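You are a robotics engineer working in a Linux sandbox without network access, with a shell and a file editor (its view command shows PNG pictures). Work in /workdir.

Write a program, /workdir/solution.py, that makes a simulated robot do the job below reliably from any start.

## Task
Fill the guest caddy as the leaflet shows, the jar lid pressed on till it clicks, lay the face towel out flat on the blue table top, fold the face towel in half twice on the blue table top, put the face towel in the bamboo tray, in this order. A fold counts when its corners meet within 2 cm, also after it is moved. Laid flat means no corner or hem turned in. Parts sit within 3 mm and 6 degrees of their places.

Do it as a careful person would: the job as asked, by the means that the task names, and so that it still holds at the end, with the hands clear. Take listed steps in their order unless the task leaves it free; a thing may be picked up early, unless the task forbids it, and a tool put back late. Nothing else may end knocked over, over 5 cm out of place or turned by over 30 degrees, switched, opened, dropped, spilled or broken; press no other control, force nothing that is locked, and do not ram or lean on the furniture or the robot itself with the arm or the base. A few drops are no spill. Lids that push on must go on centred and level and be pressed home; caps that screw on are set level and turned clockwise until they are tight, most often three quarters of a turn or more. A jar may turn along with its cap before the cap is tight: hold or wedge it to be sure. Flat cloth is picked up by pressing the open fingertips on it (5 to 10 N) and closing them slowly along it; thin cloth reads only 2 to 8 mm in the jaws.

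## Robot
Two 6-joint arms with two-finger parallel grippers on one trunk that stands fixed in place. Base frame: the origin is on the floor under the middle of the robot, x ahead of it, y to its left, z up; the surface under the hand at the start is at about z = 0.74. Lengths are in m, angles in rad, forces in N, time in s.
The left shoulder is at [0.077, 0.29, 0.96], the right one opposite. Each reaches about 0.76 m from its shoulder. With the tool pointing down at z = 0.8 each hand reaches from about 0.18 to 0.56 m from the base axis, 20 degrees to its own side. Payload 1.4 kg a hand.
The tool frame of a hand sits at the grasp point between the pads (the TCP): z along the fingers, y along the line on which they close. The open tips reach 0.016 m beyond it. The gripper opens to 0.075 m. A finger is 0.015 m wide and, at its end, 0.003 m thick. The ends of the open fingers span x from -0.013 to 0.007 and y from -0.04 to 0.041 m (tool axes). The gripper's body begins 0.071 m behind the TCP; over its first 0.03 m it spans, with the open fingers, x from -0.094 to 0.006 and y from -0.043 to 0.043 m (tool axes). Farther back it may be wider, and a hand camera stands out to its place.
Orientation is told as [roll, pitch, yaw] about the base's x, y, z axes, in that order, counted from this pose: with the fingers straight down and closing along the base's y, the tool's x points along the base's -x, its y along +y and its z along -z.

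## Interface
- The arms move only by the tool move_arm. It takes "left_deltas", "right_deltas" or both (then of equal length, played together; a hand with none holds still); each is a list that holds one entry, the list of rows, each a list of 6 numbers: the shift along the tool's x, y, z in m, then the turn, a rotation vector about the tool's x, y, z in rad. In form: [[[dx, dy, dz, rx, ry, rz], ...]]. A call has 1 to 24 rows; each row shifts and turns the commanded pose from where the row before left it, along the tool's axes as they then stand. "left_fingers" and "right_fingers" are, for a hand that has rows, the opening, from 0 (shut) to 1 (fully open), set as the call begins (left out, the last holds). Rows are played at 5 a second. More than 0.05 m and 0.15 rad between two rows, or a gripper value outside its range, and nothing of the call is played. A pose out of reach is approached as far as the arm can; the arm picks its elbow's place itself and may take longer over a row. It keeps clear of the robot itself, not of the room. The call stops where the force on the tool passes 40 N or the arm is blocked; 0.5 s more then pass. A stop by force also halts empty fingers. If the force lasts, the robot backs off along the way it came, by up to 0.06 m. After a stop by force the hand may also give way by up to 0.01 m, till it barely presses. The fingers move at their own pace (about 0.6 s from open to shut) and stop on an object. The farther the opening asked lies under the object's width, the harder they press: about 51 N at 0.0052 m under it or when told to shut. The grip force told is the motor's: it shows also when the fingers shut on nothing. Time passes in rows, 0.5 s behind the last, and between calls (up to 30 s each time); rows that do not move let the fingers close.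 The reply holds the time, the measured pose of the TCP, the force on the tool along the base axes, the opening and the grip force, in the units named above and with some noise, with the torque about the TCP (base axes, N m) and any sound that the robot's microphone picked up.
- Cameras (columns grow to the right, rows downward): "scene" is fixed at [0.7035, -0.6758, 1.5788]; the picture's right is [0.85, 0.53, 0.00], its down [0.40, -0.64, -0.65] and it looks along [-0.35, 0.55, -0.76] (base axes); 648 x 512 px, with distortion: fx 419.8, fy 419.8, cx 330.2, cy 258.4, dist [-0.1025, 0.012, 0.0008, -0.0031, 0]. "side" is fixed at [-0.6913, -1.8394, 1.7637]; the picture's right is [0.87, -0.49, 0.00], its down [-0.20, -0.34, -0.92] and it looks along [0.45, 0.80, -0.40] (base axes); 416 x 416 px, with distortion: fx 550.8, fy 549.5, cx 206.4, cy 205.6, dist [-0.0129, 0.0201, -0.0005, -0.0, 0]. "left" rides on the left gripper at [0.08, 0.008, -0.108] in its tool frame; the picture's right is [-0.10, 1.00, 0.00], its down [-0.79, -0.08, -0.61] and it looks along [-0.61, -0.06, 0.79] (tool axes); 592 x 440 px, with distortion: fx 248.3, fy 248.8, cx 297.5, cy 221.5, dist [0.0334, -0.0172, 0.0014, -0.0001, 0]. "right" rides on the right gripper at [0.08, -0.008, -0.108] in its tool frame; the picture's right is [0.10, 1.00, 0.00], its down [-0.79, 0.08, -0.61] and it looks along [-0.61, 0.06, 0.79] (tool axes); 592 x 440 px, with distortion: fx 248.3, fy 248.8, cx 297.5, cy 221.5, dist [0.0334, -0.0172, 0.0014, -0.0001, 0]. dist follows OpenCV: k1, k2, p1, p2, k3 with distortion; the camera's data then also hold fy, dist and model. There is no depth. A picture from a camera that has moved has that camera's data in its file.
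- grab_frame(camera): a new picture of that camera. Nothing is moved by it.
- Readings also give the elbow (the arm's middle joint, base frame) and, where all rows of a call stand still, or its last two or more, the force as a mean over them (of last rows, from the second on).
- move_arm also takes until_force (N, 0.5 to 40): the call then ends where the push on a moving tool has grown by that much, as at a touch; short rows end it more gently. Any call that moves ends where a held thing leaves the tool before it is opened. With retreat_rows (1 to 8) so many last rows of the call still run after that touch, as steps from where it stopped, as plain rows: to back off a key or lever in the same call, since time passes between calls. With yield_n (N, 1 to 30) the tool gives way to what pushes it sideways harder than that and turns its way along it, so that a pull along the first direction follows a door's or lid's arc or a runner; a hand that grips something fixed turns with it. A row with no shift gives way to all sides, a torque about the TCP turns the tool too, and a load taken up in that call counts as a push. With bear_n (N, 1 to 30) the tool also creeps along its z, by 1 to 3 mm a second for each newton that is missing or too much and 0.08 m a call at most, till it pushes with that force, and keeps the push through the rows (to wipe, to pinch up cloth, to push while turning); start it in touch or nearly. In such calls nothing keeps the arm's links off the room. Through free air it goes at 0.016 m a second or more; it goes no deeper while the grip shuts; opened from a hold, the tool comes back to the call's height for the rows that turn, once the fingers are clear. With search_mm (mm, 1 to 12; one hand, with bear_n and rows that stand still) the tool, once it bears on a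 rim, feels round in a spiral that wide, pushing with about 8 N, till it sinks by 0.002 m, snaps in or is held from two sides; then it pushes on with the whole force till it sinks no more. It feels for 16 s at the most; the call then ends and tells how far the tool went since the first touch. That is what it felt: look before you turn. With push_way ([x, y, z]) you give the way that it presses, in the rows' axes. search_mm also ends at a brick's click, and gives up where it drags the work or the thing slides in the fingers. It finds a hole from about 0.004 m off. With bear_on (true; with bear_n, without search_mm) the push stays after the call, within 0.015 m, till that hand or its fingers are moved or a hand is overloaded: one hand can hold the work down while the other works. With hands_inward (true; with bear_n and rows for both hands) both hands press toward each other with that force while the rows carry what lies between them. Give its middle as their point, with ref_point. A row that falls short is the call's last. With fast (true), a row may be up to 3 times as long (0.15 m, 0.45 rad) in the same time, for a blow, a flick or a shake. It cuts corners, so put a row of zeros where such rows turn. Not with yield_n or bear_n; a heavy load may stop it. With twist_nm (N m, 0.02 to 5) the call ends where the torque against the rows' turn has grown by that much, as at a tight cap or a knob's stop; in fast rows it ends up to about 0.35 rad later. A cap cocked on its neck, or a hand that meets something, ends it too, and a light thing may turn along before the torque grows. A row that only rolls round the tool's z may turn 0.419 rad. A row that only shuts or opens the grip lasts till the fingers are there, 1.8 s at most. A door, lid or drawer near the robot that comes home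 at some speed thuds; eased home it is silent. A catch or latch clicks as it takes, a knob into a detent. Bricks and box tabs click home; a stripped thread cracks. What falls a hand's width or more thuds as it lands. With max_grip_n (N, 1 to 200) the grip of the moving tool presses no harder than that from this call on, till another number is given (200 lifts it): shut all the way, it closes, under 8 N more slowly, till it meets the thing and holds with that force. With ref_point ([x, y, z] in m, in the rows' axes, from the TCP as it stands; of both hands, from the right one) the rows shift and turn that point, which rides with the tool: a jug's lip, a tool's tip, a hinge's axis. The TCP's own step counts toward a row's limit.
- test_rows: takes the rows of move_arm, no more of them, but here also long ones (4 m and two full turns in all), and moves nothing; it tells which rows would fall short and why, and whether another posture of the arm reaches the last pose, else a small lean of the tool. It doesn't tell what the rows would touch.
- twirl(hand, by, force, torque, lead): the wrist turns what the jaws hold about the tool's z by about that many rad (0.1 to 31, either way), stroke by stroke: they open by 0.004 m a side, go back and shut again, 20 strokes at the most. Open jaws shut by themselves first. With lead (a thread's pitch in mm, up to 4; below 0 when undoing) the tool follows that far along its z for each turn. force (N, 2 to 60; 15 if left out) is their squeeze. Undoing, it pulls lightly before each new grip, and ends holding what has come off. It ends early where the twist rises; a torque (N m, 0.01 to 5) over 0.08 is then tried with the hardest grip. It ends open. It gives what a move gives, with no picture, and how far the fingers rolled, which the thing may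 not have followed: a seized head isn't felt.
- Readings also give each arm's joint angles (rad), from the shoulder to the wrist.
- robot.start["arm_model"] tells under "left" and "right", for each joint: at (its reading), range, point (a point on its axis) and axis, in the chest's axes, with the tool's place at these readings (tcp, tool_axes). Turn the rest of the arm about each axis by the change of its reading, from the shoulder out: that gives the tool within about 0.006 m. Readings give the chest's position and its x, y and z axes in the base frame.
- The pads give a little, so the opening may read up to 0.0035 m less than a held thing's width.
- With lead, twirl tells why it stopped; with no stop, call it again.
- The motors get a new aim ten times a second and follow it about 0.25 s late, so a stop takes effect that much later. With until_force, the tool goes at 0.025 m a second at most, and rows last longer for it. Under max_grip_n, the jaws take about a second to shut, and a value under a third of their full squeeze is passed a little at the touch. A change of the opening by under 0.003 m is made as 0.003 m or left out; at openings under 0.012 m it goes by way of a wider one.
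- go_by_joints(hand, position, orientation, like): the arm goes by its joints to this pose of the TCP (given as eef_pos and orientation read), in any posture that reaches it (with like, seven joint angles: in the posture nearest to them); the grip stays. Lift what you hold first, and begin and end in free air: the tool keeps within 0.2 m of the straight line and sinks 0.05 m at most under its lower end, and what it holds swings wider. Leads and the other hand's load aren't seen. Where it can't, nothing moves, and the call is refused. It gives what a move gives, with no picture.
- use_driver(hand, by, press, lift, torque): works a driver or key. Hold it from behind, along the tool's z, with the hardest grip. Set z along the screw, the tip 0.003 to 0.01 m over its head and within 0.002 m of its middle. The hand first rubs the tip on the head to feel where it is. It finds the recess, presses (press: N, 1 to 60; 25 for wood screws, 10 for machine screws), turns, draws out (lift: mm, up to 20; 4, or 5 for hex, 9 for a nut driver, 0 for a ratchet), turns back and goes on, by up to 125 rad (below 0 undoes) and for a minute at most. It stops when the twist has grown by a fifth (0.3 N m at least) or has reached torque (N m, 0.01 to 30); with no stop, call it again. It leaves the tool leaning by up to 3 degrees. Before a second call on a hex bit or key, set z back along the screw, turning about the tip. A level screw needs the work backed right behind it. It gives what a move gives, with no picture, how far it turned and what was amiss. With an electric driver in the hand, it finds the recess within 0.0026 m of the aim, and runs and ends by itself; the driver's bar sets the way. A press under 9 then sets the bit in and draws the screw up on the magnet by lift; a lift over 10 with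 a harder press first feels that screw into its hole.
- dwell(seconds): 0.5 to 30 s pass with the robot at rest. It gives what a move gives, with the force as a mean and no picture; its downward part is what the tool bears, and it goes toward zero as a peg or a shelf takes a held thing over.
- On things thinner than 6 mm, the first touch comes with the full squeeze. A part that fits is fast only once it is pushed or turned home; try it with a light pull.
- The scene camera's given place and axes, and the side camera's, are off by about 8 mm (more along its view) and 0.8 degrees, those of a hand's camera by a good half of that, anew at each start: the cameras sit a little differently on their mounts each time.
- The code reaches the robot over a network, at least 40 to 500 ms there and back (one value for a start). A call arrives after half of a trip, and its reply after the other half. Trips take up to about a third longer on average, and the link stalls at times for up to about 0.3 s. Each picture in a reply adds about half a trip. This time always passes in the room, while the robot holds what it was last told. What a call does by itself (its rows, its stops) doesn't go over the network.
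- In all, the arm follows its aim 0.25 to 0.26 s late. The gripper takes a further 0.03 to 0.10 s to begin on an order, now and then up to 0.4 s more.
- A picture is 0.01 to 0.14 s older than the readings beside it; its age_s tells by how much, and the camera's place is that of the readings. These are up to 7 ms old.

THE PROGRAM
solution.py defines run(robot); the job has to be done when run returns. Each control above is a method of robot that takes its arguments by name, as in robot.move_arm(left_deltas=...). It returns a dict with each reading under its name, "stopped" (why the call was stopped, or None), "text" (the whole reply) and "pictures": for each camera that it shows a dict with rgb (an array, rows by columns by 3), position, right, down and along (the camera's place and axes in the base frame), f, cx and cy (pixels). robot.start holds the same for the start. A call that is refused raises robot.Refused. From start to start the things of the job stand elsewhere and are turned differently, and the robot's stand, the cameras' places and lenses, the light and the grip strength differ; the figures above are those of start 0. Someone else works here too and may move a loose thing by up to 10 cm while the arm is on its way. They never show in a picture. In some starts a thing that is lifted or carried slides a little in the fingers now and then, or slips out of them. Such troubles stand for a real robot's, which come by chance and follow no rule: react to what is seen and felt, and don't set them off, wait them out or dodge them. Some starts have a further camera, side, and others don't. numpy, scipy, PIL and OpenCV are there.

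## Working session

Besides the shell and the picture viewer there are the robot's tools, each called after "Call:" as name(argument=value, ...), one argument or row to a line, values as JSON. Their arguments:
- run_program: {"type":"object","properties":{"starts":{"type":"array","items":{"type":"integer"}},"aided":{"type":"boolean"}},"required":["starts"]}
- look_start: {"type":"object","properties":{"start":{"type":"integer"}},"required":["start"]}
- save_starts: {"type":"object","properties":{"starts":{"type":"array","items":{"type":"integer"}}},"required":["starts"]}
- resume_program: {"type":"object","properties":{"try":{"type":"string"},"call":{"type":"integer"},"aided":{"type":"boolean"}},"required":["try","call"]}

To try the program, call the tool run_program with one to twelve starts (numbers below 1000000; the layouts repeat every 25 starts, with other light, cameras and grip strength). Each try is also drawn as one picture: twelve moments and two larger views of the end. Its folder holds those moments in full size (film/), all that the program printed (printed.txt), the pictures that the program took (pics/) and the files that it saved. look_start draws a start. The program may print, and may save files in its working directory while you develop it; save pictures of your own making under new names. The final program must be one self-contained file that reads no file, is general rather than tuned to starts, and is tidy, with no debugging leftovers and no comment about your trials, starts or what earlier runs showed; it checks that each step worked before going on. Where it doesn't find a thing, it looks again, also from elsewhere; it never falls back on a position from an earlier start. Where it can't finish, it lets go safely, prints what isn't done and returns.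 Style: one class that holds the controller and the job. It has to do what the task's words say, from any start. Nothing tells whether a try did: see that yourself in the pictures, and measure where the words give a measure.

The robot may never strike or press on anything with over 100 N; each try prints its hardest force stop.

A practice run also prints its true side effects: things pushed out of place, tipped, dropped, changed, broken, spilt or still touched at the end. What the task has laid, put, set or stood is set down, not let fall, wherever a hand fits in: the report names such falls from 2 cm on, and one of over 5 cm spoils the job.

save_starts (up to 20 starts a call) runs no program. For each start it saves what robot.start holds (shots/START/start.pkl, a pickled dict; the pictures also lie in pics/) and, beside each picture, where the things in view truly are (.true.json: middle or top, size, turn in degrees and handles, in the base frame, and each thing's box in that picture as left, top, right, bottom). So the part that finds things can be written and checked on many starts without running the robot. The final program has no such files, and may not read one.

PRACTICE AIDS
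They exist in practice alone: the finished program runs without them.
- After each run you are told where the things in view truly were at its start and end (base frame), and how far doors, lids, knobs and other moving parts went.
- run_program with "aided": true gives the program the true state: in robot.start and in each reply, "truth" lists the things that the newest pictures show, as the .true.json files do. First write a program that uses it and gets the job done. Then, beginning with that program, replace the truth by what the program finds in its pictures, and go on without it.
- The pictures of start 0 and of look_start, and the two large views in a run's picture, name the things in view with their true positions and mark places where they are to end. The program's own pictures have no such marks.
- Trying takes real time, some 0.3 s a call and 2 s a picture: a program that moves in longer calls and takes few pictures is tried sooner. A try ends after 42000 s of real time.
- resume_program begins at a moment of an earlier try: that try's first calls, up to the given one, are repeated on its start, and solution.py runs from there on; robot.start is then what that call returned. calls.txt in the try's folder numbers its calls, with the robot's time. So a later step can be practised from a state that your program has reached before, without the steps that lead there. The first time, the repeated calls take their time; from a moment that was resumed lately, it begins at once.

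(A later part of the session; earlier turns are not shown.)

```bash
cd /workdir; cat src/35_cloth.py
```

```text
# ---------------------------------------------------------------------------- cloth

TOWEL = 0.295           # length of a hem
CLOTH = TABLE + 0.004   # level of a single layer
LAYER = 0.006           # how much each layer adds where the cloth lies loosely
PINCH = 0.042           # opening of the fingers as they come down on cloth
INSET = 0.017           # how far inside a corner they come down
BITE = 0.017            # how much cloth the inner finger draws in as they shut across an edge
DRAG = 0.06             # how far the towel is dragged as it is laid, which unrolls its far hem
SQUEEZED = {1: 0.0018, 2: 0.0031, 4: 0.0073}   # least opening of jaws that hold so many layers
# Turns of a hand from the way that leads into a corner, each with its cost.  The fingers shut
# square to a hem, since on the slant the weave gives; best across the hem that is lifted.
TWISTS = {-0.8: 0.0, 2.35: 0.1, 0.8: 1.2, -2.35: 1.3}
# How far inside the middle of a side a hand may take it, and how far turned; the best first.
SIDE_HOLDS = sorted(product((0.025, 0.035, 0.045), np.linspace(-0.6, 0.6, 9)),
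                    key=lambda hold: hold[0] + 0.05 * abs(hold[1]))
# After no, one and two folds: the towel's sides, by how much they may be too short and too long,
# and how far its outline may stray from them.
FOLDED = [((TOWEL, TOWEL), 0.012, 0.03, 0.012), ((TOWEL, 0.147), 0.015, 0.02, 0.016),
          ((0.15, 0.15), 0.02, 0.025, 0.02)]
PLAN = np.moveaxis(np.mgrid[0.08:0.9:0.001, -0.7:0.5:0.001], 0, -1)


def plan_map(views, images, z):
    """The views' images laid on the level z and blended, and where any view shows that level."""
    coarse = np.dstack([PLAN[2::5, 2::5], np.full_like(PLAN[2::5, 2::5, 0], z)])
    total, weight = np.zeros((2,) + PLAN.shape[:2], np.float32)
    for view, image in zip(views, images):
        pixels, far = (cv2.resize(values.astype(np.float32), PLAN.shape[1::-1])
                       for values in (project(view, coarse), norm(coarse - view.place)))
        shown = 1 - cv2.dilate(view.own, np.ones((7, 7), np.uint8)).astype(np.float32)
        shown[:2] = shown[-2:] = shown[:, :2] = shown[:, -2:] = 0.0
        trust = sample(shown, pixels) / far ** 8
        total += trust * sample(image.astype(np.float32), pixels)
        weight += trust
    return total / np.maximum(weight, 1e-6), weight > 0


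def straight_edge(before, after):
    """The ends of the longest straight line at which one map gives way to the other along x."""
    change = cv2.blur(np.roll(before, 5, 0) * np.roll(after, -5, 0), (3, 5))[:, ::4]
    points = PLAN[:, ::4][(change > 0.4) & (change == maximum_filter1d(change, 15, 0))]
    best = points[:0]
    for yaw in np.arange(-0.6, 0.6, 0.01):
        across = points @ yawed(yaw)[:2, 0]
        counts, limits = np.histogram(across, np.arange(-0.3, 1.2, 0.004))
        mine = points[np.abs(across - limits[np.argmax(counts[1:] + counts[:-1]) + 1]) < 0.005]
        best = max(best, mine, key=len)
    if len(best) < 25:
        return None
    middle, way = line_through(best[np.argsort(best[:, 1])])
    return middle + np.percentile((best - middle) @ way, [2, 98])[:, None] * way


def cloth_outline(views, z=CLOTH):
    """The towel's outline on the table, anticlockwise and a point a millimetre, or None.

    It holds what all views agree on, which leaves out cloth that only stands in the line of
    sight.  seen tells for each point whether the views show what lies beyond it.
    """
    share, known = np.ones(PLAN.shape[:2], np.float32), np.zeros(PLAN.shape[:2], bool)
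    for view in views:
        near = cv2.dilate(colour_mask(view, ["towel"]), np.ones((5, 5), np.uint8)) > 0.5
        yellow, shown = plan_map([view], [np.clip(-view.blue / 0.9, 0, 1) * near], z)
        share, known = np.where(shown, np.minimum(share, yellow), share), known | shown
    mask = cv2.GaussianBlur(share * known, (0, 0), 1.0) > 0.5
    mask = cv2.morphologyEx(mask.astype(np.uint8), cv2.MORPH_OPEN, np.ones((3, 3), np.uint8))
    contours = cv2.findContours(mask, cv2.RETR_EXTERNAL, cv2.CHAIN_APPROX_NONE)[0]
    contour = max(contours, key=cv2.contourArea, default=None)
    if contour is None or cv2.contourArea(contour) < 1500:
        return None
    points = PLAN[0, 0] + 0.001 * gaussian_filter1d(contour[:, 0, ::-1].astype(float), 1.5, axis=0,
                                                    mode="wrap")
    area = cv2.contourArea(points.astype(np.float32), oriented=True)
    points = resampled(points if area > 0 else points[::-1], 0.001)[0]
    known = cv2.erode(known.astype(np.uint8), np.ones((9, 9), np.uint8))
    i, j = np.round((points - PLAN[0, 0]) / 0.001).astype(int).T
    return Record(points=points, seen=known[i, j] > 0, area=abs(area), middle=points.mean(0))


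def line_through(points):
    """A point on the line that fits the points best, and its way from the first to the last."""
    middle = points.mean(0)
    way = np.linalg.svd(points - middle, full_matrices=False)[2][0]
    return middle, way * np.sign(way @ (points[-1] - points[0]))


def crossing(line, other):
    (p, way), (q, other_way) = line, other
    normal = turned_left(other_way)
    return p + way * ((q - p) @ normal) / (way @ normal)


def bends(cloth, arm=18):
    """How far the outline turns to the left at each point, judged over arm millimetres."""
    ahead = np.roll(cloth.points, -arm, 0) - cloth.points
    behind = cloth.points - np.roll(cloth.points, arm, 0)
    return np.arctan2((turned_left(behind) * ahead).sum(1), (behind * ahead).sum(1))


def cloth_corners(cloth):
    """The outline's sharp corners in their order, each with the way that leads into the cloth
    and a doubt that it is a true corner which lies flat and alone."""
    turn, wide, corners = bends(cloth), bends(cloth, 45), []
    for i in np.flatnonzero((turn > 0.7) & (turn == maximum_filter1d(turn, 31, mode="wrap"))):
        around = np.arange(i - 30, i + 31) % len(turn)
        if cloth.seen[around[18:-18]].all():
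            points = cloth.points[around]
            inward = unit(unit(points[0] - points[30]) + unit(points[-1] - points[30]))
            doubt = 2 * max(0.0, 1.2 - turn[i], turn[i] - 2.0) + 2 * max(0.0, 1.3 - wide[i])
            corners.append(Record(index=i, xy=points[30], inward=inward, doubt=doubt, turn=turn[i]))
    return corners


def hems(cloth):
    """Pairs of corners that may be the ends of a hem, in the outline's order, the likeliest first."""
    corners, turn, found = cloth_corners(cloth), bends(cloth), []
    for a, b in permutations(corners, 2):
        between = np.arange(a.index, a.index + (b.index - a.index) % len(turn)) % len(turn)
        inner, short = turn[between[20:-20]], TOWEL - 0.001 * len(between)
        if abs(short) < 0.07:
            doubt = (a.doubt + b.doubt + abs(short) / 0.025
                     + 2 * max(0.0, inner.max() - 0.6) + 3 * max(0.0, -inner.min() - 0.3))
            found.append(Record(ends=(a, b), doubt=doubt))
    return sorted(found, key=lambda hem: hem.doubt)


def near_corner(view, corner):
    """A sharp corner of a single layer, as a near view shows it."""
    cloth = cloth_outline([view])
    if cloth is not None:
        misfit, xy = min(((norm(c.xy - corner.xy) + 0.015 * (c.doubt + norm(c.inward - corner.inward)),
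                           tuple(c.xy)) for c in cloth_corners(cloth)), default=(np.inf, None))
        if misfit < 0.055:
            return np.array(xy)
        if norm(cloth.points - corner.xy).min() < 0.012:
            return corner.xy
    raise Trouble("the towel is not where it was seen")


def square_corner(view, corner, z=CLOTH):
    """Where the outermost edges of all layers would meet at a corner, as a near view shows it."""
    cloth, xy = cloth_outline([view], z), corner.xy
    sides = unit(corner.inward + np.outer([1.0, -1.0], turned_left(corner.inward)))
    for window in (0.08, 0.06, 0.05):
        local = np.empty((0, 2)) if cloth is None else (cloth.points[cloth.seen] - xy) @ sides.T
        local = local[(np.abs(local) < window).all(1)]
        if len(local) < 50:
            raise Trouble("the towel is not where it was seen")
        xy = xy + np.percentile(local, 8, axis=0) @ sides
    return xy


def quadrangle(cloth):
    """The four straight sides that fit the outline: their corners in order, and for each corner
    how far the cloth stays away from it; misfit is how far the outline strays from the sides."""
    points = cloth.points
    corners = cv2.boxPoints(cv2.minAreaRect((points * 1000).astype(np.float32))) / 1000.0
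    corners = corners[np.argsort([heading(corner - cloth.middle) for corner in corners])]
    for _ in range(3):
        ways = np.roll(corners, -1, 0) - corners
        along = ((points[:, None] - corners) * ways).sum(-1) / norm(ways) ** 2
        off = np.abs(((points[:, None] - corners) * turned_left(unit(ways))).sum(-1))
        sides = []
        for i in range(4):
            mine = (off.argmin(1) == i) & (np.abs(along[:, i] - 0.5) < 0.42) & cloth.seen
            if mine.sum() < 30:
                return None
            sides.append(line_through(points[mine]))
        corners = np.array([crossing(sides[i - 1], sides[i]) for i in range(4)])
    corners = np.roll(corners, -np.argmin(corners @ [1.0, -1.0]), 0)
    return Record(corners=corners, sides=norm(np.roll(corners, -1, 0) - corners),
                  missing=norm(points[:, None] - corners).min(0),
                  misfit=off.min(1)[cloth.seen].max())


def corners_of(points):
    """The corners of a rectangle, each with the way that halves its angle."""
    inward = unit(unit(np.roll(points, 1, 0) - points) + unit(np.roll(points, -1, 0) - points))
    return [Record(xy=xy, inward=way, turn=np.pi / 2) for xy, way in zip(points, inward)]


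def neat_corners(cloth, folds, slack=0.0):
    """The corners, from near left by way of near right, of a towel that lies flat or is neatly
    folded so many times; else None."""
    shape, (sides, short, long, stray) = quadrangle(cloth), FOLDED[folds]
    if (shape is None or cloth.seen.mean() < 0.9 or shape.misfit > stray + slack
            or shape.missing.max() > 1.2 * stray + slack):
        return None
    extra = shape.sides - np.tile(sides, 2)
    return shape.corners if -short - slack < extra.min() and extra.max() < long + slack else None


def swung(first, last, shares):
    """The two ends of a hem on their way from one place to another, at shares of that way."""
    (a, b), (c, d), shares = np.array(first)[:, :2], np.array(last)[:, :2], np.array(shares)
    angles = heading(b - a) + shares * wrap(heading(d - c) - heading(b - a))
    lengths = norm(b - a) + shares * (norm(d - c) - norm(b - a))
    half = (lengths / 2 * np.array([np.cos(angles), np.sin(angles)])).T
    middles = (a + b + np.outer(shares, c + d - a - b)) / 2
    return middles - half, middles + half
```

```bash
cd /workdir; cat src/55_move.py src/50_core.py src/90_job.py
```

```text
    # ------------------------------------------------------------------------ moving

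    def play(self, aims, fingers=None, **options):
        """Takes the hands' aims through lists of joint angles, one row each; tells of a stop."""
        aims = {hand: np.array([self.aims[hand], *angles]) for hand, angles in aims.items()}
        while True:
            rows = {hand: self.rows(hand, angles) for hand, angles in aims.items()}
            long = np.any([(norm(r[:, :3]) > 0.048) | (norm(r[:, 3:]) > 0.145)
                           for r in rows.values()], 0)
            if not long.any():
                break
            i = np.flatnonzero(long)
            aims = {hand: np.insert(q, i + 1, (q[i] + q[i + 1]) / 2, 0) for hand, q in aims.items()}
        for hand, opening in (fingers or {}).items():
            options[hand + "_fingers"] = float(np.clip(opening / OPENING, 0.0, 1.0))
        for first in range(0, len(long), 24):
            for hand in aims:
                options[hand + "_deltas"] = [rows[hand][first:first + 24].tolist()]
            self.reading = self.robot.move_arm(**options)
            self.heard.append(self.reading.get("heard", ""))
            stop = self.reading["stopped"] or next(
                (key for key in self.reading if "out of reach" in key), None)
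            for hand in aims:
                self.aims[hand] = aims[hand][:first + 25][-1]
                if stop or "bear_n" in options:
                    self.aims[hand] = self.angles(hand)
                    self.adrift.add(hand)
            if stop:
                break
        return stop

    def rows(self, hand, angles):
        poses = [forward(self.arms[hand], q)[:2] for q in angles]
        return np.array([[*(p2 - p1) @ axes1, *rotvec(axes1.T @ axes2)]
                         for (p1, axes1), (p2, axes2) in zip(poses, poses[1:])])

    def force(self, hand):
        return np.array(self.reading.get(hand + "_mean force", self.reading[hand + "_wrist_force"]))

    def route(self, hand, poses, counts):
        """Joint angles along even arcs round the shoulder through true poses, in so many steps."""
        arm, angles = self.true_arm(hand), [self.angles(hand)]
        for (p, axes), count in zip(poses, counts):
            begin, (end, miss) = angles[-1], reach(arm, p, axes, 0.02)
            if miss > 0.004:
                raise Trouble(f"the {hand} hand cannot reach {np.round(p, 3)}")
            here, there = (forward(arm, q)[0] - arm.points[0] for q in (begin, end))
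            swing = wrap(heading(there) - heading(here))
            for share in np.arange(1, count + 1) / count:
                q = begin + share * (end - begin)
                offset = yawed(share * swing) @ (here + share * (there @ yawed(swing) - here))
                angles.append(inverse(arm, arm.points[0] + offset, forward(arm, q)[1], q, 0.02)[0])
        return np.array(angles)

    def routes(self, paths, step):
        """Routes of equal length for hands that move together."""
        counts = []
        for hand, poses in paths.items():
            stops = [self.pose(hand), *poses]
            counts.append([max(1.0, norm(p2 - p1) / step, norm(rotvec(axes2 @ axes1.T)) / 0.12)
                           for (p1, axes1), (p2, axes2) in zip(stops, stops[1:])])
        counts = np.ceil(np.max(counts, 0) - 1e-3).astype(int)
        return {hand: self.route(hand, poses, counts) for hand, poses in paths.items()}

    def lead(self, hand, angles):
        """How far the aim has to be ahead of the joints, for their friction, at each of the angles.
        It begins with how far it is ahead now."""
        most = self.lag[hand]
        leads = [np.clip(self.aims[hand] - self.sag[hand] - angles[0], -most, most)]
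        for step in np.diff(angles, axis=0):
            leads.append(np.clip(leads[-1] + 4 * step, -most, most))
        return np.array(leads)

    def move(self, paths, step=0.035, press=0.0, rest=0, **options):
        """Moves hands through their lists of true poses.

        With press they then push down with that force; rest adds rows that stand still.
        """
        routes, leads, aims = self.routes(paths, step), {}, {}
        for hand, angles in routes.items():
            leads[hand] = self.lead(hand, angles)
            aims[hand] = list(angles + self.sag[hand] + leads[hand])[1:]
            if press:
                push = self.give(hand, angles[-1], -press * UP)
                aims[hand] += [aims[hand][-1] + push * share for share in (0.34, 0.67, 1.0)]
            aims[hand] += aims[hand][-1:] * rest
        stop = self.play(aims, **options)
        if not stop and not press and "bear_n" not in options:
            for hand, angles in routes.items():
                self.learn_joints(hand, angles, leads[hand][-1])
        return stop

    def learn_joints(self, hand, angles, lead):
        """Learns from where a free move has ended how the joints sag and lag; or, after a stop,
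        where the robot's aim lies."""
        short = angles[-1] - self.angles(hand)
        if hand in self.adrift:
            self.aims[hand] = self.aims[hand] - short
            self.adrift.remove(hand)
            return
        sliding = (np.abs(lead) > 0.95 * self.lag[hand]) & (np.abs(angles[-1] - angles[0]) > 0.01)
        short = np.clip(short, -0.01, 0.01) * sliding
        self.sag[hand] = self.sag[hand] + 0.2 * short
        self.lag[hand] = np.clip(self.lag[hand] + 0.1 * short * np.sign(lead), 0.5 * LAG, 1.6 * LAG)

    def give(self, hand, q, force):
        """How far the aim has to lie beyond the joints for the tool to push with a force."""
        tcp, _, *joints = forward(self.arms[hand], q)
        return force @ jacobian(tcp, *joints)[3:] / STIFFNESS

    def settle(self, hand, pose, within=0.001, tries=3):
        """Nudges a free hand till its readings put it at the pose."""
        for _ in range(tries):
            p, axes = self.pose(hand)
            if norm((pose[0] - p) * [1, 1, 0.5]) < within and norm(rotvec(pose[1] @ axes.T)) < 0.02:
                break
            q = self.angles(hand)
            wanted = inverse(self.true_arm(hand), *pose, q)[0]
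            before, after = self.lead(hand, [q, wanted])
            change = wanted - q + 0.7 * (after - before)
            self.play({hand: [self.aims[hand] + share * change for share in (0.7, 1.0, 1.0)]})

    def go(self, hand, *poses, opening=None, **options):
        fingers = None if opening is None else {hand: opening}
        return self.move({hand: poses}, fingers=fingers, **options)

    def grip(self, openings, rows=3, **options):
        """Opens or shuts fingers while the hands stand still."""
        return self.play({hand: [self.aims[hand]] * rows for hand in openings}, openings, **options)


# ---------------------------------------------------------------------------- the controller

# What the filter holds.  For each arm: the lasting and the passing errors of its joint readings,
# the turn and shift of its camera on the mount, and the shift of the whole arm.  Then x, y and
# yaw of the caddy and of the tray.
LASTING = {"left": np.arange(0, 6), "right": np.arange(21, 27)}
PASSING = {"left": np.arange(6, 12), "right": np.arange(27, 33)}
MOUNT = {"left": np.arange(12, 18), "right": np.arange(33, 39)}
SHIFT = {"left": np.arange(18, 21), "right": np.arange(39, 42)}
LANDMARK = {"caddy": np.arange(42, 45), "tray": np.arange(45, 48)}
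PASSING_SPREAD = np.array([0.0015, 0.002, 0.002, 0.002, 0.002, 0.003])

STIFFNESS = np.array([80.0, 80.0, 80.0, 40.0, 10.0, 10.0])   # of the joints, N m per rad
LAG = np.array([0.004, 0.016, 0.009, 0.01, 0.007, 0.007])    # of a joint behind its aim, rad

# Where the hands look from at first: x, y, yaw and pitch.
LOOKOUTS = {
    "left": [(0.38, 0.26, 0.0, 0.25), (0.37, 0.42, 1.2, 0.0), (0.36, 0.2, -1.1, 0.0),
             (0.27, 0.44, 0.1, 0.0)],
    "right": [(0.29, -0.36, 0.0, 0.05), (0.39, -0.42, -0.9, 0.0), (0.38, -0.34, 0.9, 0.0),
              (0.39, -0.08, 0.8, 0.25)]}
PITCHES = (0.0, 0.15, 0.3, 0.45, 0.6, 0.7, -0.2, -0.4, -0.6)


class GuestCaddyJob:
    """The robot's controller, and the job in terms of it."""

    def __init__(self, robot):
        self.robot, self.reading = robot, robot.start
        chest = np.array(robot.start["chest position"])
        self.arms = {hand: chain(robot.start["arm_model"][hand], chest) for hand in HANDS}
        self.aims = {hand: self.angles(hand) for hand in HANDS}
        self.adrift = set()
        self.sag, self.lag = dict.fromkeys(HANDS, np.zeros(6)), dict.fromkeys(HANDS, LAG)
        self.last_seen = dict(self.aims)
        self.mean, self.spread = np.zeros(48), np.zeros((48, 48))
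        self.cameras, self.table = {}, {}
        for hand in HANDS:
            self.reset(LASTING[hand], [0.02, 0.02, 0.025, 0.05, 0.05, 0.05])
            self.reset(SHIFT[hand], [0.003] * 3)
            # Straight ahead of the shoulder the readings put the TCP within millimetres, so the
            # two errors largely cancel there.
            arm = self.arms[hand]
            ahead = reach(arm, at(arm.points[0] + [0.34, 0.0, 0.0], TABLE + 0.06), DOWN)[0]
            tcp, _, *joints = forward(arm, ahead)
            tie = np.eye(len(self.mean))
            tie[np.ix_(SHIFT[hand], LASTING[hand])] = -jacobian(tcp, *joints)[3:]
            self.spread = tie @ self.spread @ tie.T
            self.reset(PASSING[hand], PASSING_SPREAD)
            self.reset(MOUNT[hand], [0.008] * 3 + [0.005] * 3)
            view = make_view(robot.start["pictures"][hand])
            p, axes = self.read_pose(hand)
            self.cameras[hand] = ((view.place - p) @ axes, view.axes @ axes)
            self.table[hand] = np.array([130.0, 145.0, 160.0])
        self.fingers_seen = set()
        self.things, self.held = {}, {}
        self.seated, self.shifted, self.heard = [], [], []
        self.table_front = self.leaflet = self.heap = None
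        self.had_mishap = False
        self.cloth = np.empty((0, 2))
        self.hems_tried, self.tugs = [], 0

    # ------------------------------------------------------------------------ where the arms are

    def read_pose(self, hand):
        turn = Rotation.from_euler("xyz", self.reading[hand + "_orientation"])
        return np.array(self.reading[hand + "_eef_pos"]), turn.as_matrix() @ DOWN

    def angles(self, hand, pose=None):
        """The joint angles that go with a pose as it is read, by default the present one."""
        arm = self.arms[hand]
        near = np.array(self.reading[hand + "_joint angles"])[arm.used]
        return inverse(arm, *(pose or self.read_pose(hand)), near, margin=-0.1)[0]

    def true_arm(self, hand):
        """The chain that turns the angles read into the true pose."""
        arm, shift = self.arms[hand], self.mean[SHIFT[hand]]
        zero = arm.zero - self.mean[LASTING[hand]] - self.mean[PASSING[hand]]
        return Record(**{**vars(arm), "zero": zero, "points": arm.points + shift,
                         "tcp": arm.tcp + shift})

    def pose(self, hand):
        """The TCP and the tool's axes as they truly are."""
        return forward(self.true_arm(hand), self.angles(hand))[:2]

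    def reset(self, entries, spread, mean=0.0):
        self.spread[entries, :] = self.spread[:, entries] = 0.0
        self.spread[entries, entries] = np.square(spread)
        self.mean[entries] = mean

    def learn(self, slope, before, fit):
        """Takes a fit into the filter; before is the covariance that the fit began with."""
        gain = self.spread @ slope.T @ np.linalg.inv(before)
        self.mean += gain @ fit.twist
        self.spread -= gain @ (before - fit.spread) @ gain.T
        self.spread = (self.spread + self.spread.T) / 2
        for name, entries in LANDMARK.items():
            if name in self.things:
                x, y, yaw = self.mean[entries]
                self.things[name] = Record(p=np.array([x, y, TABLE]), axes=yawed(yaw))
        self.things.update({name: self.seat(name) for name in self.seated})

    def place_camera(self, view):
        """Gives a hand's view the place that its camera truly had, as far as that is known."""
        view.tcp, view.tool, *view.joints = forward(self.true_arm(view.hand), view.angles)
        (place, axes), mount = self.cameras[view.hand], self.mean[MOUNT[view.hand]]
        view.place = view.tcp + view.tool @ (place + mount[3:])
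        view.axes = axes @ rot(mount[:3]).T @ view.tool.T

    def view_slope(self, view, p, rides=False):
        """How the filter's entries turn and shift a thing at p in the view."""
        slope, hand = np.zeros((6, len(self.mean))), view.hand
        slope[:3, MOUNT[hand][:3]] = slope[3:, MOUNT[hand][3:]] = -view.tool
        slope[3:, MOUNT[hand][:3]] = skew(p - view.place) @ view.tool
        if not rides:
            slope[:, LASTING[hand]] = slope[:, PASSING[hand]] = -jacobian(p, *view.joints)
            slope[3:, SHIFT[hand]] = -np.eye(3)
        return slope

    # ------------------------------------------------------------------------ looking

    def picture(self, hand):
        """A picture from a hand at rest; the best of a few where they come overexposed."""
        views, (place, axes) = [], self.cameras[hand]
        for _ in range(4):
            view = make_view(self.robot.grab_frame(camera=hand)["pictures"][hand])
            tool = view.axes.T @ axes
            view.hand, view.angles = hand, self.angles(hand, (view.place - tool @ place, tool))
            if np.abs(view.angles - self.angles(hand)).max() > 0.015:
                self.reading, views = self.robot.dwell(seconds=0.7), []
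                continue
            views.append(view)
            if glare(view) < 0.12:
                break
        return min(views or [view], key=glare)

    def look(self, hand):
        """A new picture from a hand, with all that it tells of the arm's errors taken in."""
        view = self.picture(hand)
        kept = np.exp(-np.abs(view.angles - self.last_seen[hand]).max() / 0.3)
        entries = PASSING[hand]
        self.mean[entries] *= kept
        self.spread[entries, :] *= kept
        self.spread[:, entries] *= kept
        self.spread[entries, entries] += (1.05 - kept ** 2) * PASSING_SPREAD ** 2
        self.last_seen[hand] = view.angles
        self.place_camera(view)
        colour = table_colour(view)
        self.table[hand] = self.table[hand] if colour is None else colour
        balance(view, self.table[hand])
        if hand not in self.fingers_seen and self.reading[hand + "_opening"] > 0.074:
            self.see_fingers(view)
        view.own = hand_mask(view, self.reading[hand + "_opening"])
        view.landmarks = [name for name in LANDMARK if self.see_landmark(view, name)]
        return view

    def see_fingers(self, view):
        slope = self.view_slope(view, view.tcp, rides=True)
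        before = slope @ self.spread @ slope.T + np.diag([0.004] * 3 + [0.0005] * 3) ** 2
        fit = fit_fingers(view, view.tcp, view.tool, before)
        if fit.share > 0.8:
            self.learn(slope, before, fit)
            self.place_camera(view)
            self.fingers_seen.add(view.hand)

    def covered(self, view, *but):
        """Mask of what hides other things in the view: the robot and the parts."""
        things = [(name, thing.p, thing.axes) for name, thing in self.things.items()
                  if name in SEATS and name not in but and name not in self.held]
        for name, grip in self.held.items():
            if name not in but and grip.hand == view.hand:
                things.append((name, view.tcp + view.tool @ grip.p, view.tool @ grip.axes))
        return hidden_by(view, things)

    def see_landmark(self, view, name):
        """Fits the caddy or the tray where it is known to be; failing that, wherever it shows."""
        hidden, entries = self.covered(view), LANDMARK[name]
        mask = colour_mask(view, SHAPES[name].colours)
        if name in self.things:
            thing = self.things[name]
            shown = overlap(view, name, mask, hidden, thing.p, thing.axes)[1]
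            if shown < 0.12:
                return False
            self.spread[entries, entries] += np.square([0.0002, 0.0002, 0.001])
            found = locate(view, name, [self.mean[entries]], hidden)
            if any(self.fit_landmark(view, name, hidden, start) for start in (found, thing) if start):
                return True
            if shown < 0.3:
                return False
        found = locate(view, name, blob_seeds(view, name, hidden, on_table), hidden)
        if found is None or found.score < 0.45:
            return False
        saved = self.mean.copy(), self.spread.copy(), dict(self.things)
        yaw = wrap(heading(found.axes[:, 0]), min(SHAPES[name].period, np.pi))
        for half_turn in (0.0, np.pi)[:1 + (name == "caddy")]:
            found.axes = yawed(yaw + half_turn)
            self.reset(entries, [0.1, 0.1, 0.3], [*found.p[:2], yaw + half_turn])
            self.things[name] = found
            if self.fit_landmark(view, name, hidden, found, least=130):
                return True
        self.mean, self.spread, self.things = saved
        return False

    def fit_landmark(self, view, name, hidden, start, least=50):
        thing = self.things[name]
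        slope = self.view_slope(view, thing.p)
        slope[[3, 4, 2], LANDMARK[name]] = 1.0
        before = slope @ self.spread @ slope.T + np.diag([0.001] * 3 + [0.0002] * 3) ** 2
        fit = fit_thing(view, name, thing.p, thing.axes, before, hidden, start)
        surprise = fit.twist @ np.linalg.solve(before, fit.twist)
        if fit.share < 0.6 or fit.count < least or surprise > 60:
            return False
        self.learn(slope, before, fit)
        self.place_camera(view)
        return True

    # ------------------------------------------------------------------------ the job

    def look_around(self):
        with suppress(Trouble):
            self.find([*LANDMARK, *SEATS], HANDS)
        if any(name not in self.things for name in LANDMARK):
            raise Trouble("cannot find the caddy and the tray")
        self.park("right")

    def do_job(self):
        steps = [("find the things", self.look_around)]
        steps += [(f"put the {name} in its place", partial(self.seat_part, name)) for name in SEATS]
        steps += [("fold the towel and put it in the tray", self.do_towel)]
        try:
            while steps:
                steps[0][1]()
                del steps[0]
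        except (Trouble, self.robot.Refused) as trouble:
            print(f"Giving up: {trouble}.  Not done:", "; ".join(words for words, _ in steps))
        else:
            print("The job is done.")
        with suppress(Trouble, self.robot.Refused):
            if self.held:
                self.free_hand()
            self.park(*HANDS)


def run(robot):
    GuestCaddyJob(robot).do_job()
```

```bash
cd /workdir; cat dev/harness.py; cat dev/t_scoop.py; cat dev/t_f3.py; ls runs | tail -30
```

```text
# ============================================================================ DEV HARNESS
import pickle, time, traceback, inspect
np.set_printoptions(precision=3, suppress=True, linewidth=200)
_LOG = open('log.txt', 'w')
_T = [0.0, 0]; EXTRA = {}
def log(*a):
    print('[%d %.0f]' % (_T[1], _T[0]), *a, file=_LOG, flush=True)
class Tap:
    def __init__(s, robot):
        s.r = robot; s.start = robot.start; s.Refused = robot.Refused; s.calls = []; s.truth = robot.start.get('truth')
    def __getattr__(s, name):
        f = getattr(s.r, name)
        def call(**kw):
            t0 = time.process_time()
            r = f(**kw)
            _T[1] += 1; _T[0] = r.get('time_s', _T[0])
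            if r.get('truth'): s.truth = r['truth']
            rr = dict(r)
            if r.get('pictures'):
                rr['pictures'] = {c: {**p, 'rgb': cv2.imencode('.png', np.ascontiguousarray(p['rgb']))[1]} for c, p in r['pictures'].items()}
            s.calls.append((name, kw, rr))
            if r.get('stopped'): log('STOP', r['stopped'])
            for line in r['text'].split('\n'):
                if 'heard' in line or 'first touch' in line or 'out of reach' in line: log('TEXT', line[:300])
            return r
        return call
    def thing(s, name):
        return next((t for t in s.truth or [] if t['name'] == name), None)
def tapped(main):
    def run(robot):
        tap = Tap(robot)
        try:
            main(tap)
        except Exception:
            log(traceback.format_exc()); print(traceback.format_exc()[-90:])
        pickle.dump(dict(start=robot.start, calls=tap.calls, **EXTRA), open('log.pkl', 'wb'))
    return run
import re,glob,ast,sys,numpy as np
for d in sorted(glob.glob('/workdir/runs/0[3-9]*_start*')):
    try: L=open(d+'/log.txt').read().split('\n')
    except: continue
    last=None
    for i,l in enumerate(L):
        m=re.match(r'\[(\d+) \d+\] (\S+) (\[\[.*?\]\]) open (\S+) .*wide (\d+) \[(.*?)\] (.*)',l)
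        if not m: continue
        if re.match(r'(tray|f2)\.s',m[2]):
            tag=m[2].split('.')[0]
            nxt=[re.match(r'\[(\d+) \d+\] (\S+) (\[\[.*?\]\]) open (\S+) .*wide (\d+) \[(.*?)\] (.*)',x) for x in L[i+1:i+14]]; nxt=[x for x in nxt if x and x[2].startswith(tag)]
            if tag==sys.argv[1]: print(d.split('/')[-1].replace('start',''),m[1],'before w',last[5],'jaw',m[6].split(', ')[1],[ (x[2].split('.')[1],x[5],x[6].split(', ')[1]) for x in nxt[:5]].__repr__().replace("'",''))
        last=m
# fold 1: lengths of the two halves at the pinch and after laying
import re,glob,ast,sys,numpy as np
N=np.linalg.norm
for d in sorted(sum((glob.glob('/workdir/runs/%s_start*'%r) for r in sys.argv[1:]),[])):
    s=d.split('/')[-1].replace('start','')[1:]; o=None; out=''; c=None; wait=False
    for l in open(d+'/log.txt'):
        m=re.match(r'\[(\d+) \d+\] (\S+) (\[\[.*?\]\]) open (\S+) .*wide (\d+) \[(.*?)\] (.*)',l)
        if 'STEP f1' in l:
            k=np.argsort(np.arctan2(*(c-c.mean(0))[:,1::-1].T)); o=np.roll(k,-np.argmin(c[k,:2]@[1,-1])); c0=c[o]; out=''
        if 'see_towel' in l and wait:
            wait=False; q=re.search(r'(\[\[.*?\]\]) sides',l)
            if q:
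                q=np.array(ast.literal_eval(q[1]),float); u=q[0]-q[1]; u/=N(u); a=np.array([u[1],-u[0]]); BL,BR,TR,TL=[(p[:2]-q[0])@a for p in e]
                out+=' | end L b%3d t%3d R b%3d t%3d  z%s yaw %.2f y %3d %3d %s'%(BL,TL,BR,TR,''.join('%3d'%(z-743) for z in e[[0,3,1,2],2]),np.arctan2(a[1],a[0]),(e[3]-e[0])[:2]@u,(e[2]-e[1])[:2]@u,re.search(r'neat (\[.*?\])',l)[1])
            print(out); out=''
        if not m: continue
        c=np.array(ast.literal_eval(m[3]),float)
        if m[2]=='f1.p1':
            tips=np.array(ast.literal_eval(m[7]),float); p=c[o]; a=(c0[2:].sum(0)-c0[:2].sum(0))[:2]; a/=N(a)
            if len(tips)<2: continue
            out='%s@%s z%s  L n%3d f%3d R n%3d f%3d'%(s,m[1],''.join('%3d'%(z-743) for z in c0[[0,3,1,2],2]),(tips[0]-p[0])[:2]@a,(p[3]-tips[0])[:2]@a,(tips[1]-p[1])[:2]@a,(p[2]-tips[1])[:2]@a)
            out+=' drawn %2d %2d %2d %2d j%s yaw %5.2f'%((p[0]-c0[0])[:2]@a,(c0[3]-p[3])[:2]@a,(p[1]-c0[1])[:2]@a,(c0[2]-p[2])[:2]@a,m[6].replace(' ',''),np.arctan2(a[1],a[0]))
        if m[2]=='f1.end' and out: e=c[o]; wait=True
051_start19
051_start23
051_start24
051_start3
051_start42
051_start5
052_start100
052_start101
052_start102
052_start104
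052_start106
052_start107
052_start108
052_start109
052_start111
052_start117
052_start121
052_start122
053_start126
053_start128
053_start129
053_start130
053_start131
053_start132
053_start133
053_start140
053_start142
053_start143
053_start144
053_start145
```

```bash
cd /workdir/dev; python t_scoop.py f2 | cut -c1-150; echo; python t_scoop.py tray | cut -c1-150
```

```text
046_1 138 before w 300 jaw 3.1 [(c2, 154, 2.3), (c3, 188, 2.3), (c4, 207, 2.3), (c5, 189, 2.3), (c6, 185, 2.3)]
046_15 70 before w 304 jaw 4.3 [(c2, 92, 4.3), (c3, 66, 4.3), (c4, 212, 4.3), (c5, 70, 4.0), (c6, 70, 4.0)]
046_26 101 before w 299 jaw 4.0 [(c2, 75, 4.0), (c3, 69, 4.0), (c4, 199, 4.0), (c5, 62, 4.0), (c6, 61, 4.0)]
046_31 100 before w 305 jaw 3.8 [(c2, 224, 2.4), (c3, 225, 2.4), (c4, 209, 2.4), (c5, 214, 2.4), (c6, 215, 2.4)]
046_31 197 before w 300 jaw 2.4 [(c2, 140, 2.4), (c3, 163, 2.4), (c4, 211, 2.4), (c5, 191, 2.4), (c6, 190, 2.4)]
046_56 69 before w 302 jaw 4.3 [(c2, 44, 4.1), (c3, 62, 4.1), (c4, 201, 4.1), (c5, 46, 4.1), (c6, 47, 4.1)]
046_6 75 before w 302 jaw 4.1 [(c2, 63, 3.1), (c3, 39, 3.1), (c4, 240, 3.1), (c5, 116, 3.1), (c6, 121, 2.4)]
046_65 142 before w 308 jaw 3.8 [(c2, 220, 2.4), (c3, 169, 2.4), (c4, 214, 2.4), (c5, 138, 2.4), (c6, 127, 2.4)]
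047_15 120 before w 297 jaw 4.0 [(c2, 149, 4.0), (c4, 21, 4.0), (c6, 16, 24.2), (end, 16, 24.2)]
047_31 110 before w 292 jaw 3.5 [(c2, 143, 3.2), (c4, 23, 3.2), (c6, 24, 24.1), (end, 24, 24.1)]
047_56 108 before w 308 jaw 2.7 [(c2, 286, 2.4), (c4, 189, 2.4), (c6, 194, 24.6), (end, 194, 24.6)]
047_6 92 before w 298 jaw 3.4 [(c2, 136, 3.4), (c4, 25, 3.4), (c6, 23, 24.1), (end, 23, 24.1)]
047_65 164 before w 299 jaw 4.2 [(c2, 138, 4.2), (c4, 20, 4.2), (c6, 21, 24.1), (end, 21, 24.1)]
047_76 151 before w 305 jaw 3.8 [(c2, 198, 3.2), (c4, 64, 2.9), (c6, 64, 24.1), (end, 64, 24.1)]
047_81 115 before w 299 jaw 3.7 [(c2, 151, 3.7), (c4, 27, 3.7), (c6, 26, 23.6), (end, 26, 23.6)]
048_31 125 before w 297 jaw 4.6 [(c2, 132, 3.8), (c4, 13, 4.2), (c6, 14, 24.1), (end, 14, 24.1)]
048_40 184 before w 302 jaw 2.3 [(c2, 292, 2.3), (c4, 213, 2.3), (c6, 213, 24.6), (end, 213, 24.6)]
048_51 145 before w 309 jaw 2.6 [(c2, 289, 2.6), (c4, 215, 2.6), (c6, 225, 23.5), (end, 225, 23.5)]
048_6 110 before w 298 jaw 3.4 [(c2, 166, 3.4), (c4, 17, 2.4), (c6, 20, 24.5), (end, 20, 24.5)]
048_76 110 before w 300 jaw 6.4 [(c2, 158, 3.2), (c4, 24, 3.2), (c6, 24, 24.1), (end, 24, 24.1)]
048_81 129 before w 300 jaw 5.6 [(c2, 144, 4.0), (c4, 15, 4.3), (c6, 19, 24.2), (end, 19, 24.2)]
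049_38 291 before w 301 jaw 3.8 [(c2, 134, 3.2), (c3, 16, 3.1), (end, 16, 23.9)]
052_100 372 before w 297 jaw 3.4 [(c2, 137, 3.4), (c3, 16, 3.4), (end, 17, 23.6)]
052_101 290 before w 299 jaw 4.9 [(c2, 136, 4.0), (c3, 25, 4.2), (end, 20, 24.1)]
052_122 270 before w 304 jaw 4.1 [(c2, 140, 4.1), (c3, 22, 4.1), (end, 26, 24.1)]
053_126 282 before w 301 jaw 3.4 [(c2, 307, 2.4), (c3, 173, 2.2), (end, 176, 24.4)]
053_126 437 before w 305 jaw 3.6 [(c2, 153, 3.1), (c3, 24, 2.2), (end, 24, 24.4)]
053_129 435 before w 299 jaw 3.5 [(c2, 228, 2.4), (c3, 204, 2.4), (end, 203, 24.5)]
053_130 287 before w 295 jaw 3.4 [(c2, 290, 2.5), (c3, 223, 2.5), (end, 224, 24.5)]
053_130 434 before w 304 jaw 3.7 [(c2, 146, 3.4), (c3, 63, 3.4), (end, 65, 24.5)]
053_132 274 before w 291 jaw 3.9 [(c2, 142, 3.9), (c3, 25, 3.9), (end, 36, 23.9)]
053_133 235 before w 301 jaw 3.4 [(c2, 289, 2.4), (c3, 185, 2.4), (end, 195, 24.5)]
053_133 443 before w 295 jaw 3.6 [(c2, 291, 2.6), (c3, 219, 2.4), (end, 225, 23.5)]
053_140 215 before w 317 jaw 3.2 [(c2, 144, 2.0), (c3, 129, 2.0), (end, 132, 24.1)]
053_140 448 before w 298 jaw 3.6 [(c2, 129, 3.1), (c3, 25, 2.5), (end, 25, 24.4)]
053_142 470 before w 306 jaw 3.9 [(c2, 171, 3.9), (c3, 67, 3.9), (end, 36, 23.8)]
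053_142 742 before w 297 jaw 3.6 [(c2, 122, 2.5), (c3, 59, 2.5), (end, 59, 24.4)]
053_143 362 before w 299 jaw 5.2 [(c2, 143, 3.7), (c3, 21, 3.6), (end, 21, 23.6)]
053_145 212 before w 297 jaw 3.4 [(c2, 123, 2.5), (c3, 81, 2.5), (end, 82, 24.6)]
053_145 534 before w 299 jaw 4.2 [(c2, 145, 4.0), (c3, 15, 4.0), (end, 17, 23.9)]

046_15 98 before w 70 jaw 9.3 [(c2, 117, 7.7), (c3, 175, 7.4), (c4, 227, 7.4), (end, 229, 30.4)]
046_26 127 before w 61 jaw 7.7 [(c2, 112, 6.8), (c3, 103, 6.5), (c4, 218, 6.5), (end, 238, 29.5)]
046_56 96 before w 45 jaw 6.2 [(c2, 104, 4.9), (c3, 203, 4.9), (c4, 203, 4.9), (end, 203, 29.7)]
047_15 142 before w 16 jaw 8.1 [(c2, 30, 7.7), (c4, 28, 7.7), (c6, 9, 7.7), (c8, 11, 29.8), (end, 11, 29.8)]
047_31 132 before w 24 jaw 7.0 [(c2, 27, 6.6), (c4, 23, 6.6), (c6, 18, 6.6), (c8, 19, 29.7), (end, 19, 29.7)]
047_56 136 before w 194 jaw 3.0 [(c2, 218, 2.7), (c4, 280, 2.7), (c6, 276, 2.7), (c8, 276, 29.7), (end, 276, 29.7)]
047_6 114 before w 23 jaw 6.8 [(c2, 21, 6.5), (c4, 19, 6.5), (c6, 17, 6.5), (c8, 16, 29.6), (end, 16, 29.6)]
047_65 190 before w 21 jaw 5.9 [(c2, 93, 5.9), (c4, 102, 5.6), (c6, 161, 5.6), (c8, 159, 29.7), (end, 159, 29.7)]
047_76 173 before w 64 jaw 9.9 [(c2, 66, 9.0), (c4, 66, 8.7), (c6, 67, 8.7), (c8, 73, 29.9), (end, 73, 29.9)]
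047_81 137 before w 26 jaw 8.4 [(c2, 23, 6.8), (c4, 34, 5.6), (c6, 21, 5.6), (c8, 24, 29.5), (end, 24, 29.5)]
048_31 146 before w 14 jaw 8.8 [(c2, 17, 7.7), (c4, 23, 7.7), (c6, 19, 7.7), (c8, 19, 29.7), (end, 19, 29.7)]
048_40 210 before w 213 jaw 3.1 [(c2, 178, 2.7), (c4, 275, 2.7), (c6, 283, 2.7), (c8, 283, 29.6), (end, 283, 29.6)]
048_51 171 before w 225 jaw 6.1 [(c2, 136, 4.0), (c4, 145, 2.9), (c6, 229, 2.9), (c8, 246, 29.8), (end, 246, 29.8)]
048_6 130 before w 20 jaw 8.2 [(c2, 20, 7.8), (c4, 24, 7.8), (c6, 17, 8.2), (c8, 17, 29.9), (end, 17, 29.9)]
048_76 130 before w 24 jaw 8.4 [(c2, 27, 7.8), (c4, 29, 7.5), (c6, 17, 7.5), (c8, 13, 29.6), (end, 13, 29.6)]
048_81 150 before w 19 jaw 8.1 [(c2, 16, 7.7), (c4, 21, 7.7), (c6, 15, 7.7), (c8, 21, 29.8), (end, 21, 29.8)]
049_38 312 before w 16 jaw 7.9 [(c2, 27, 7.7), (c3, 28, 7.6), (c4, 12, 7.4), (end, 12, 30.4)]
052_100 391 before w 17 jaw 6.8 [(c2, 83, 6.8), (c3, 78, 6.8), (c4, 181, 6.8), (end, 181, 29.6)]
052_101 310 before w 20 jaw 8.4 [(c2, 25, 7.8), (c3, 22, 7.8), (c4, 14, 7.8), (end, 14, 29.8)]
052_122 291 before w 26 jaw 8.6 [(c2, 35, 7.6), (c3, 31, 7.6), (c4, 15, 7.6), (end, 24, 29.5)]
053_130 491 before w 63 jaw 7.7 [(c2, 66, 7.4), (c3, 129, 7.4), (c4, 172, 7.4), (end, 181, 30.4)]
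053_142 509 before w 37 jaw 9.0 [(c2, 65, 7.0), (c3, 40, 7.0), (c4, 172, 7.0), (end, 185, 30.0)]
053_143 381 before w 21 jaw 8.9 [(c2, 12, 7.8), (c3, 17, 7.8), (c4, 12, 7.9), (end, 11, 29.9)]
```

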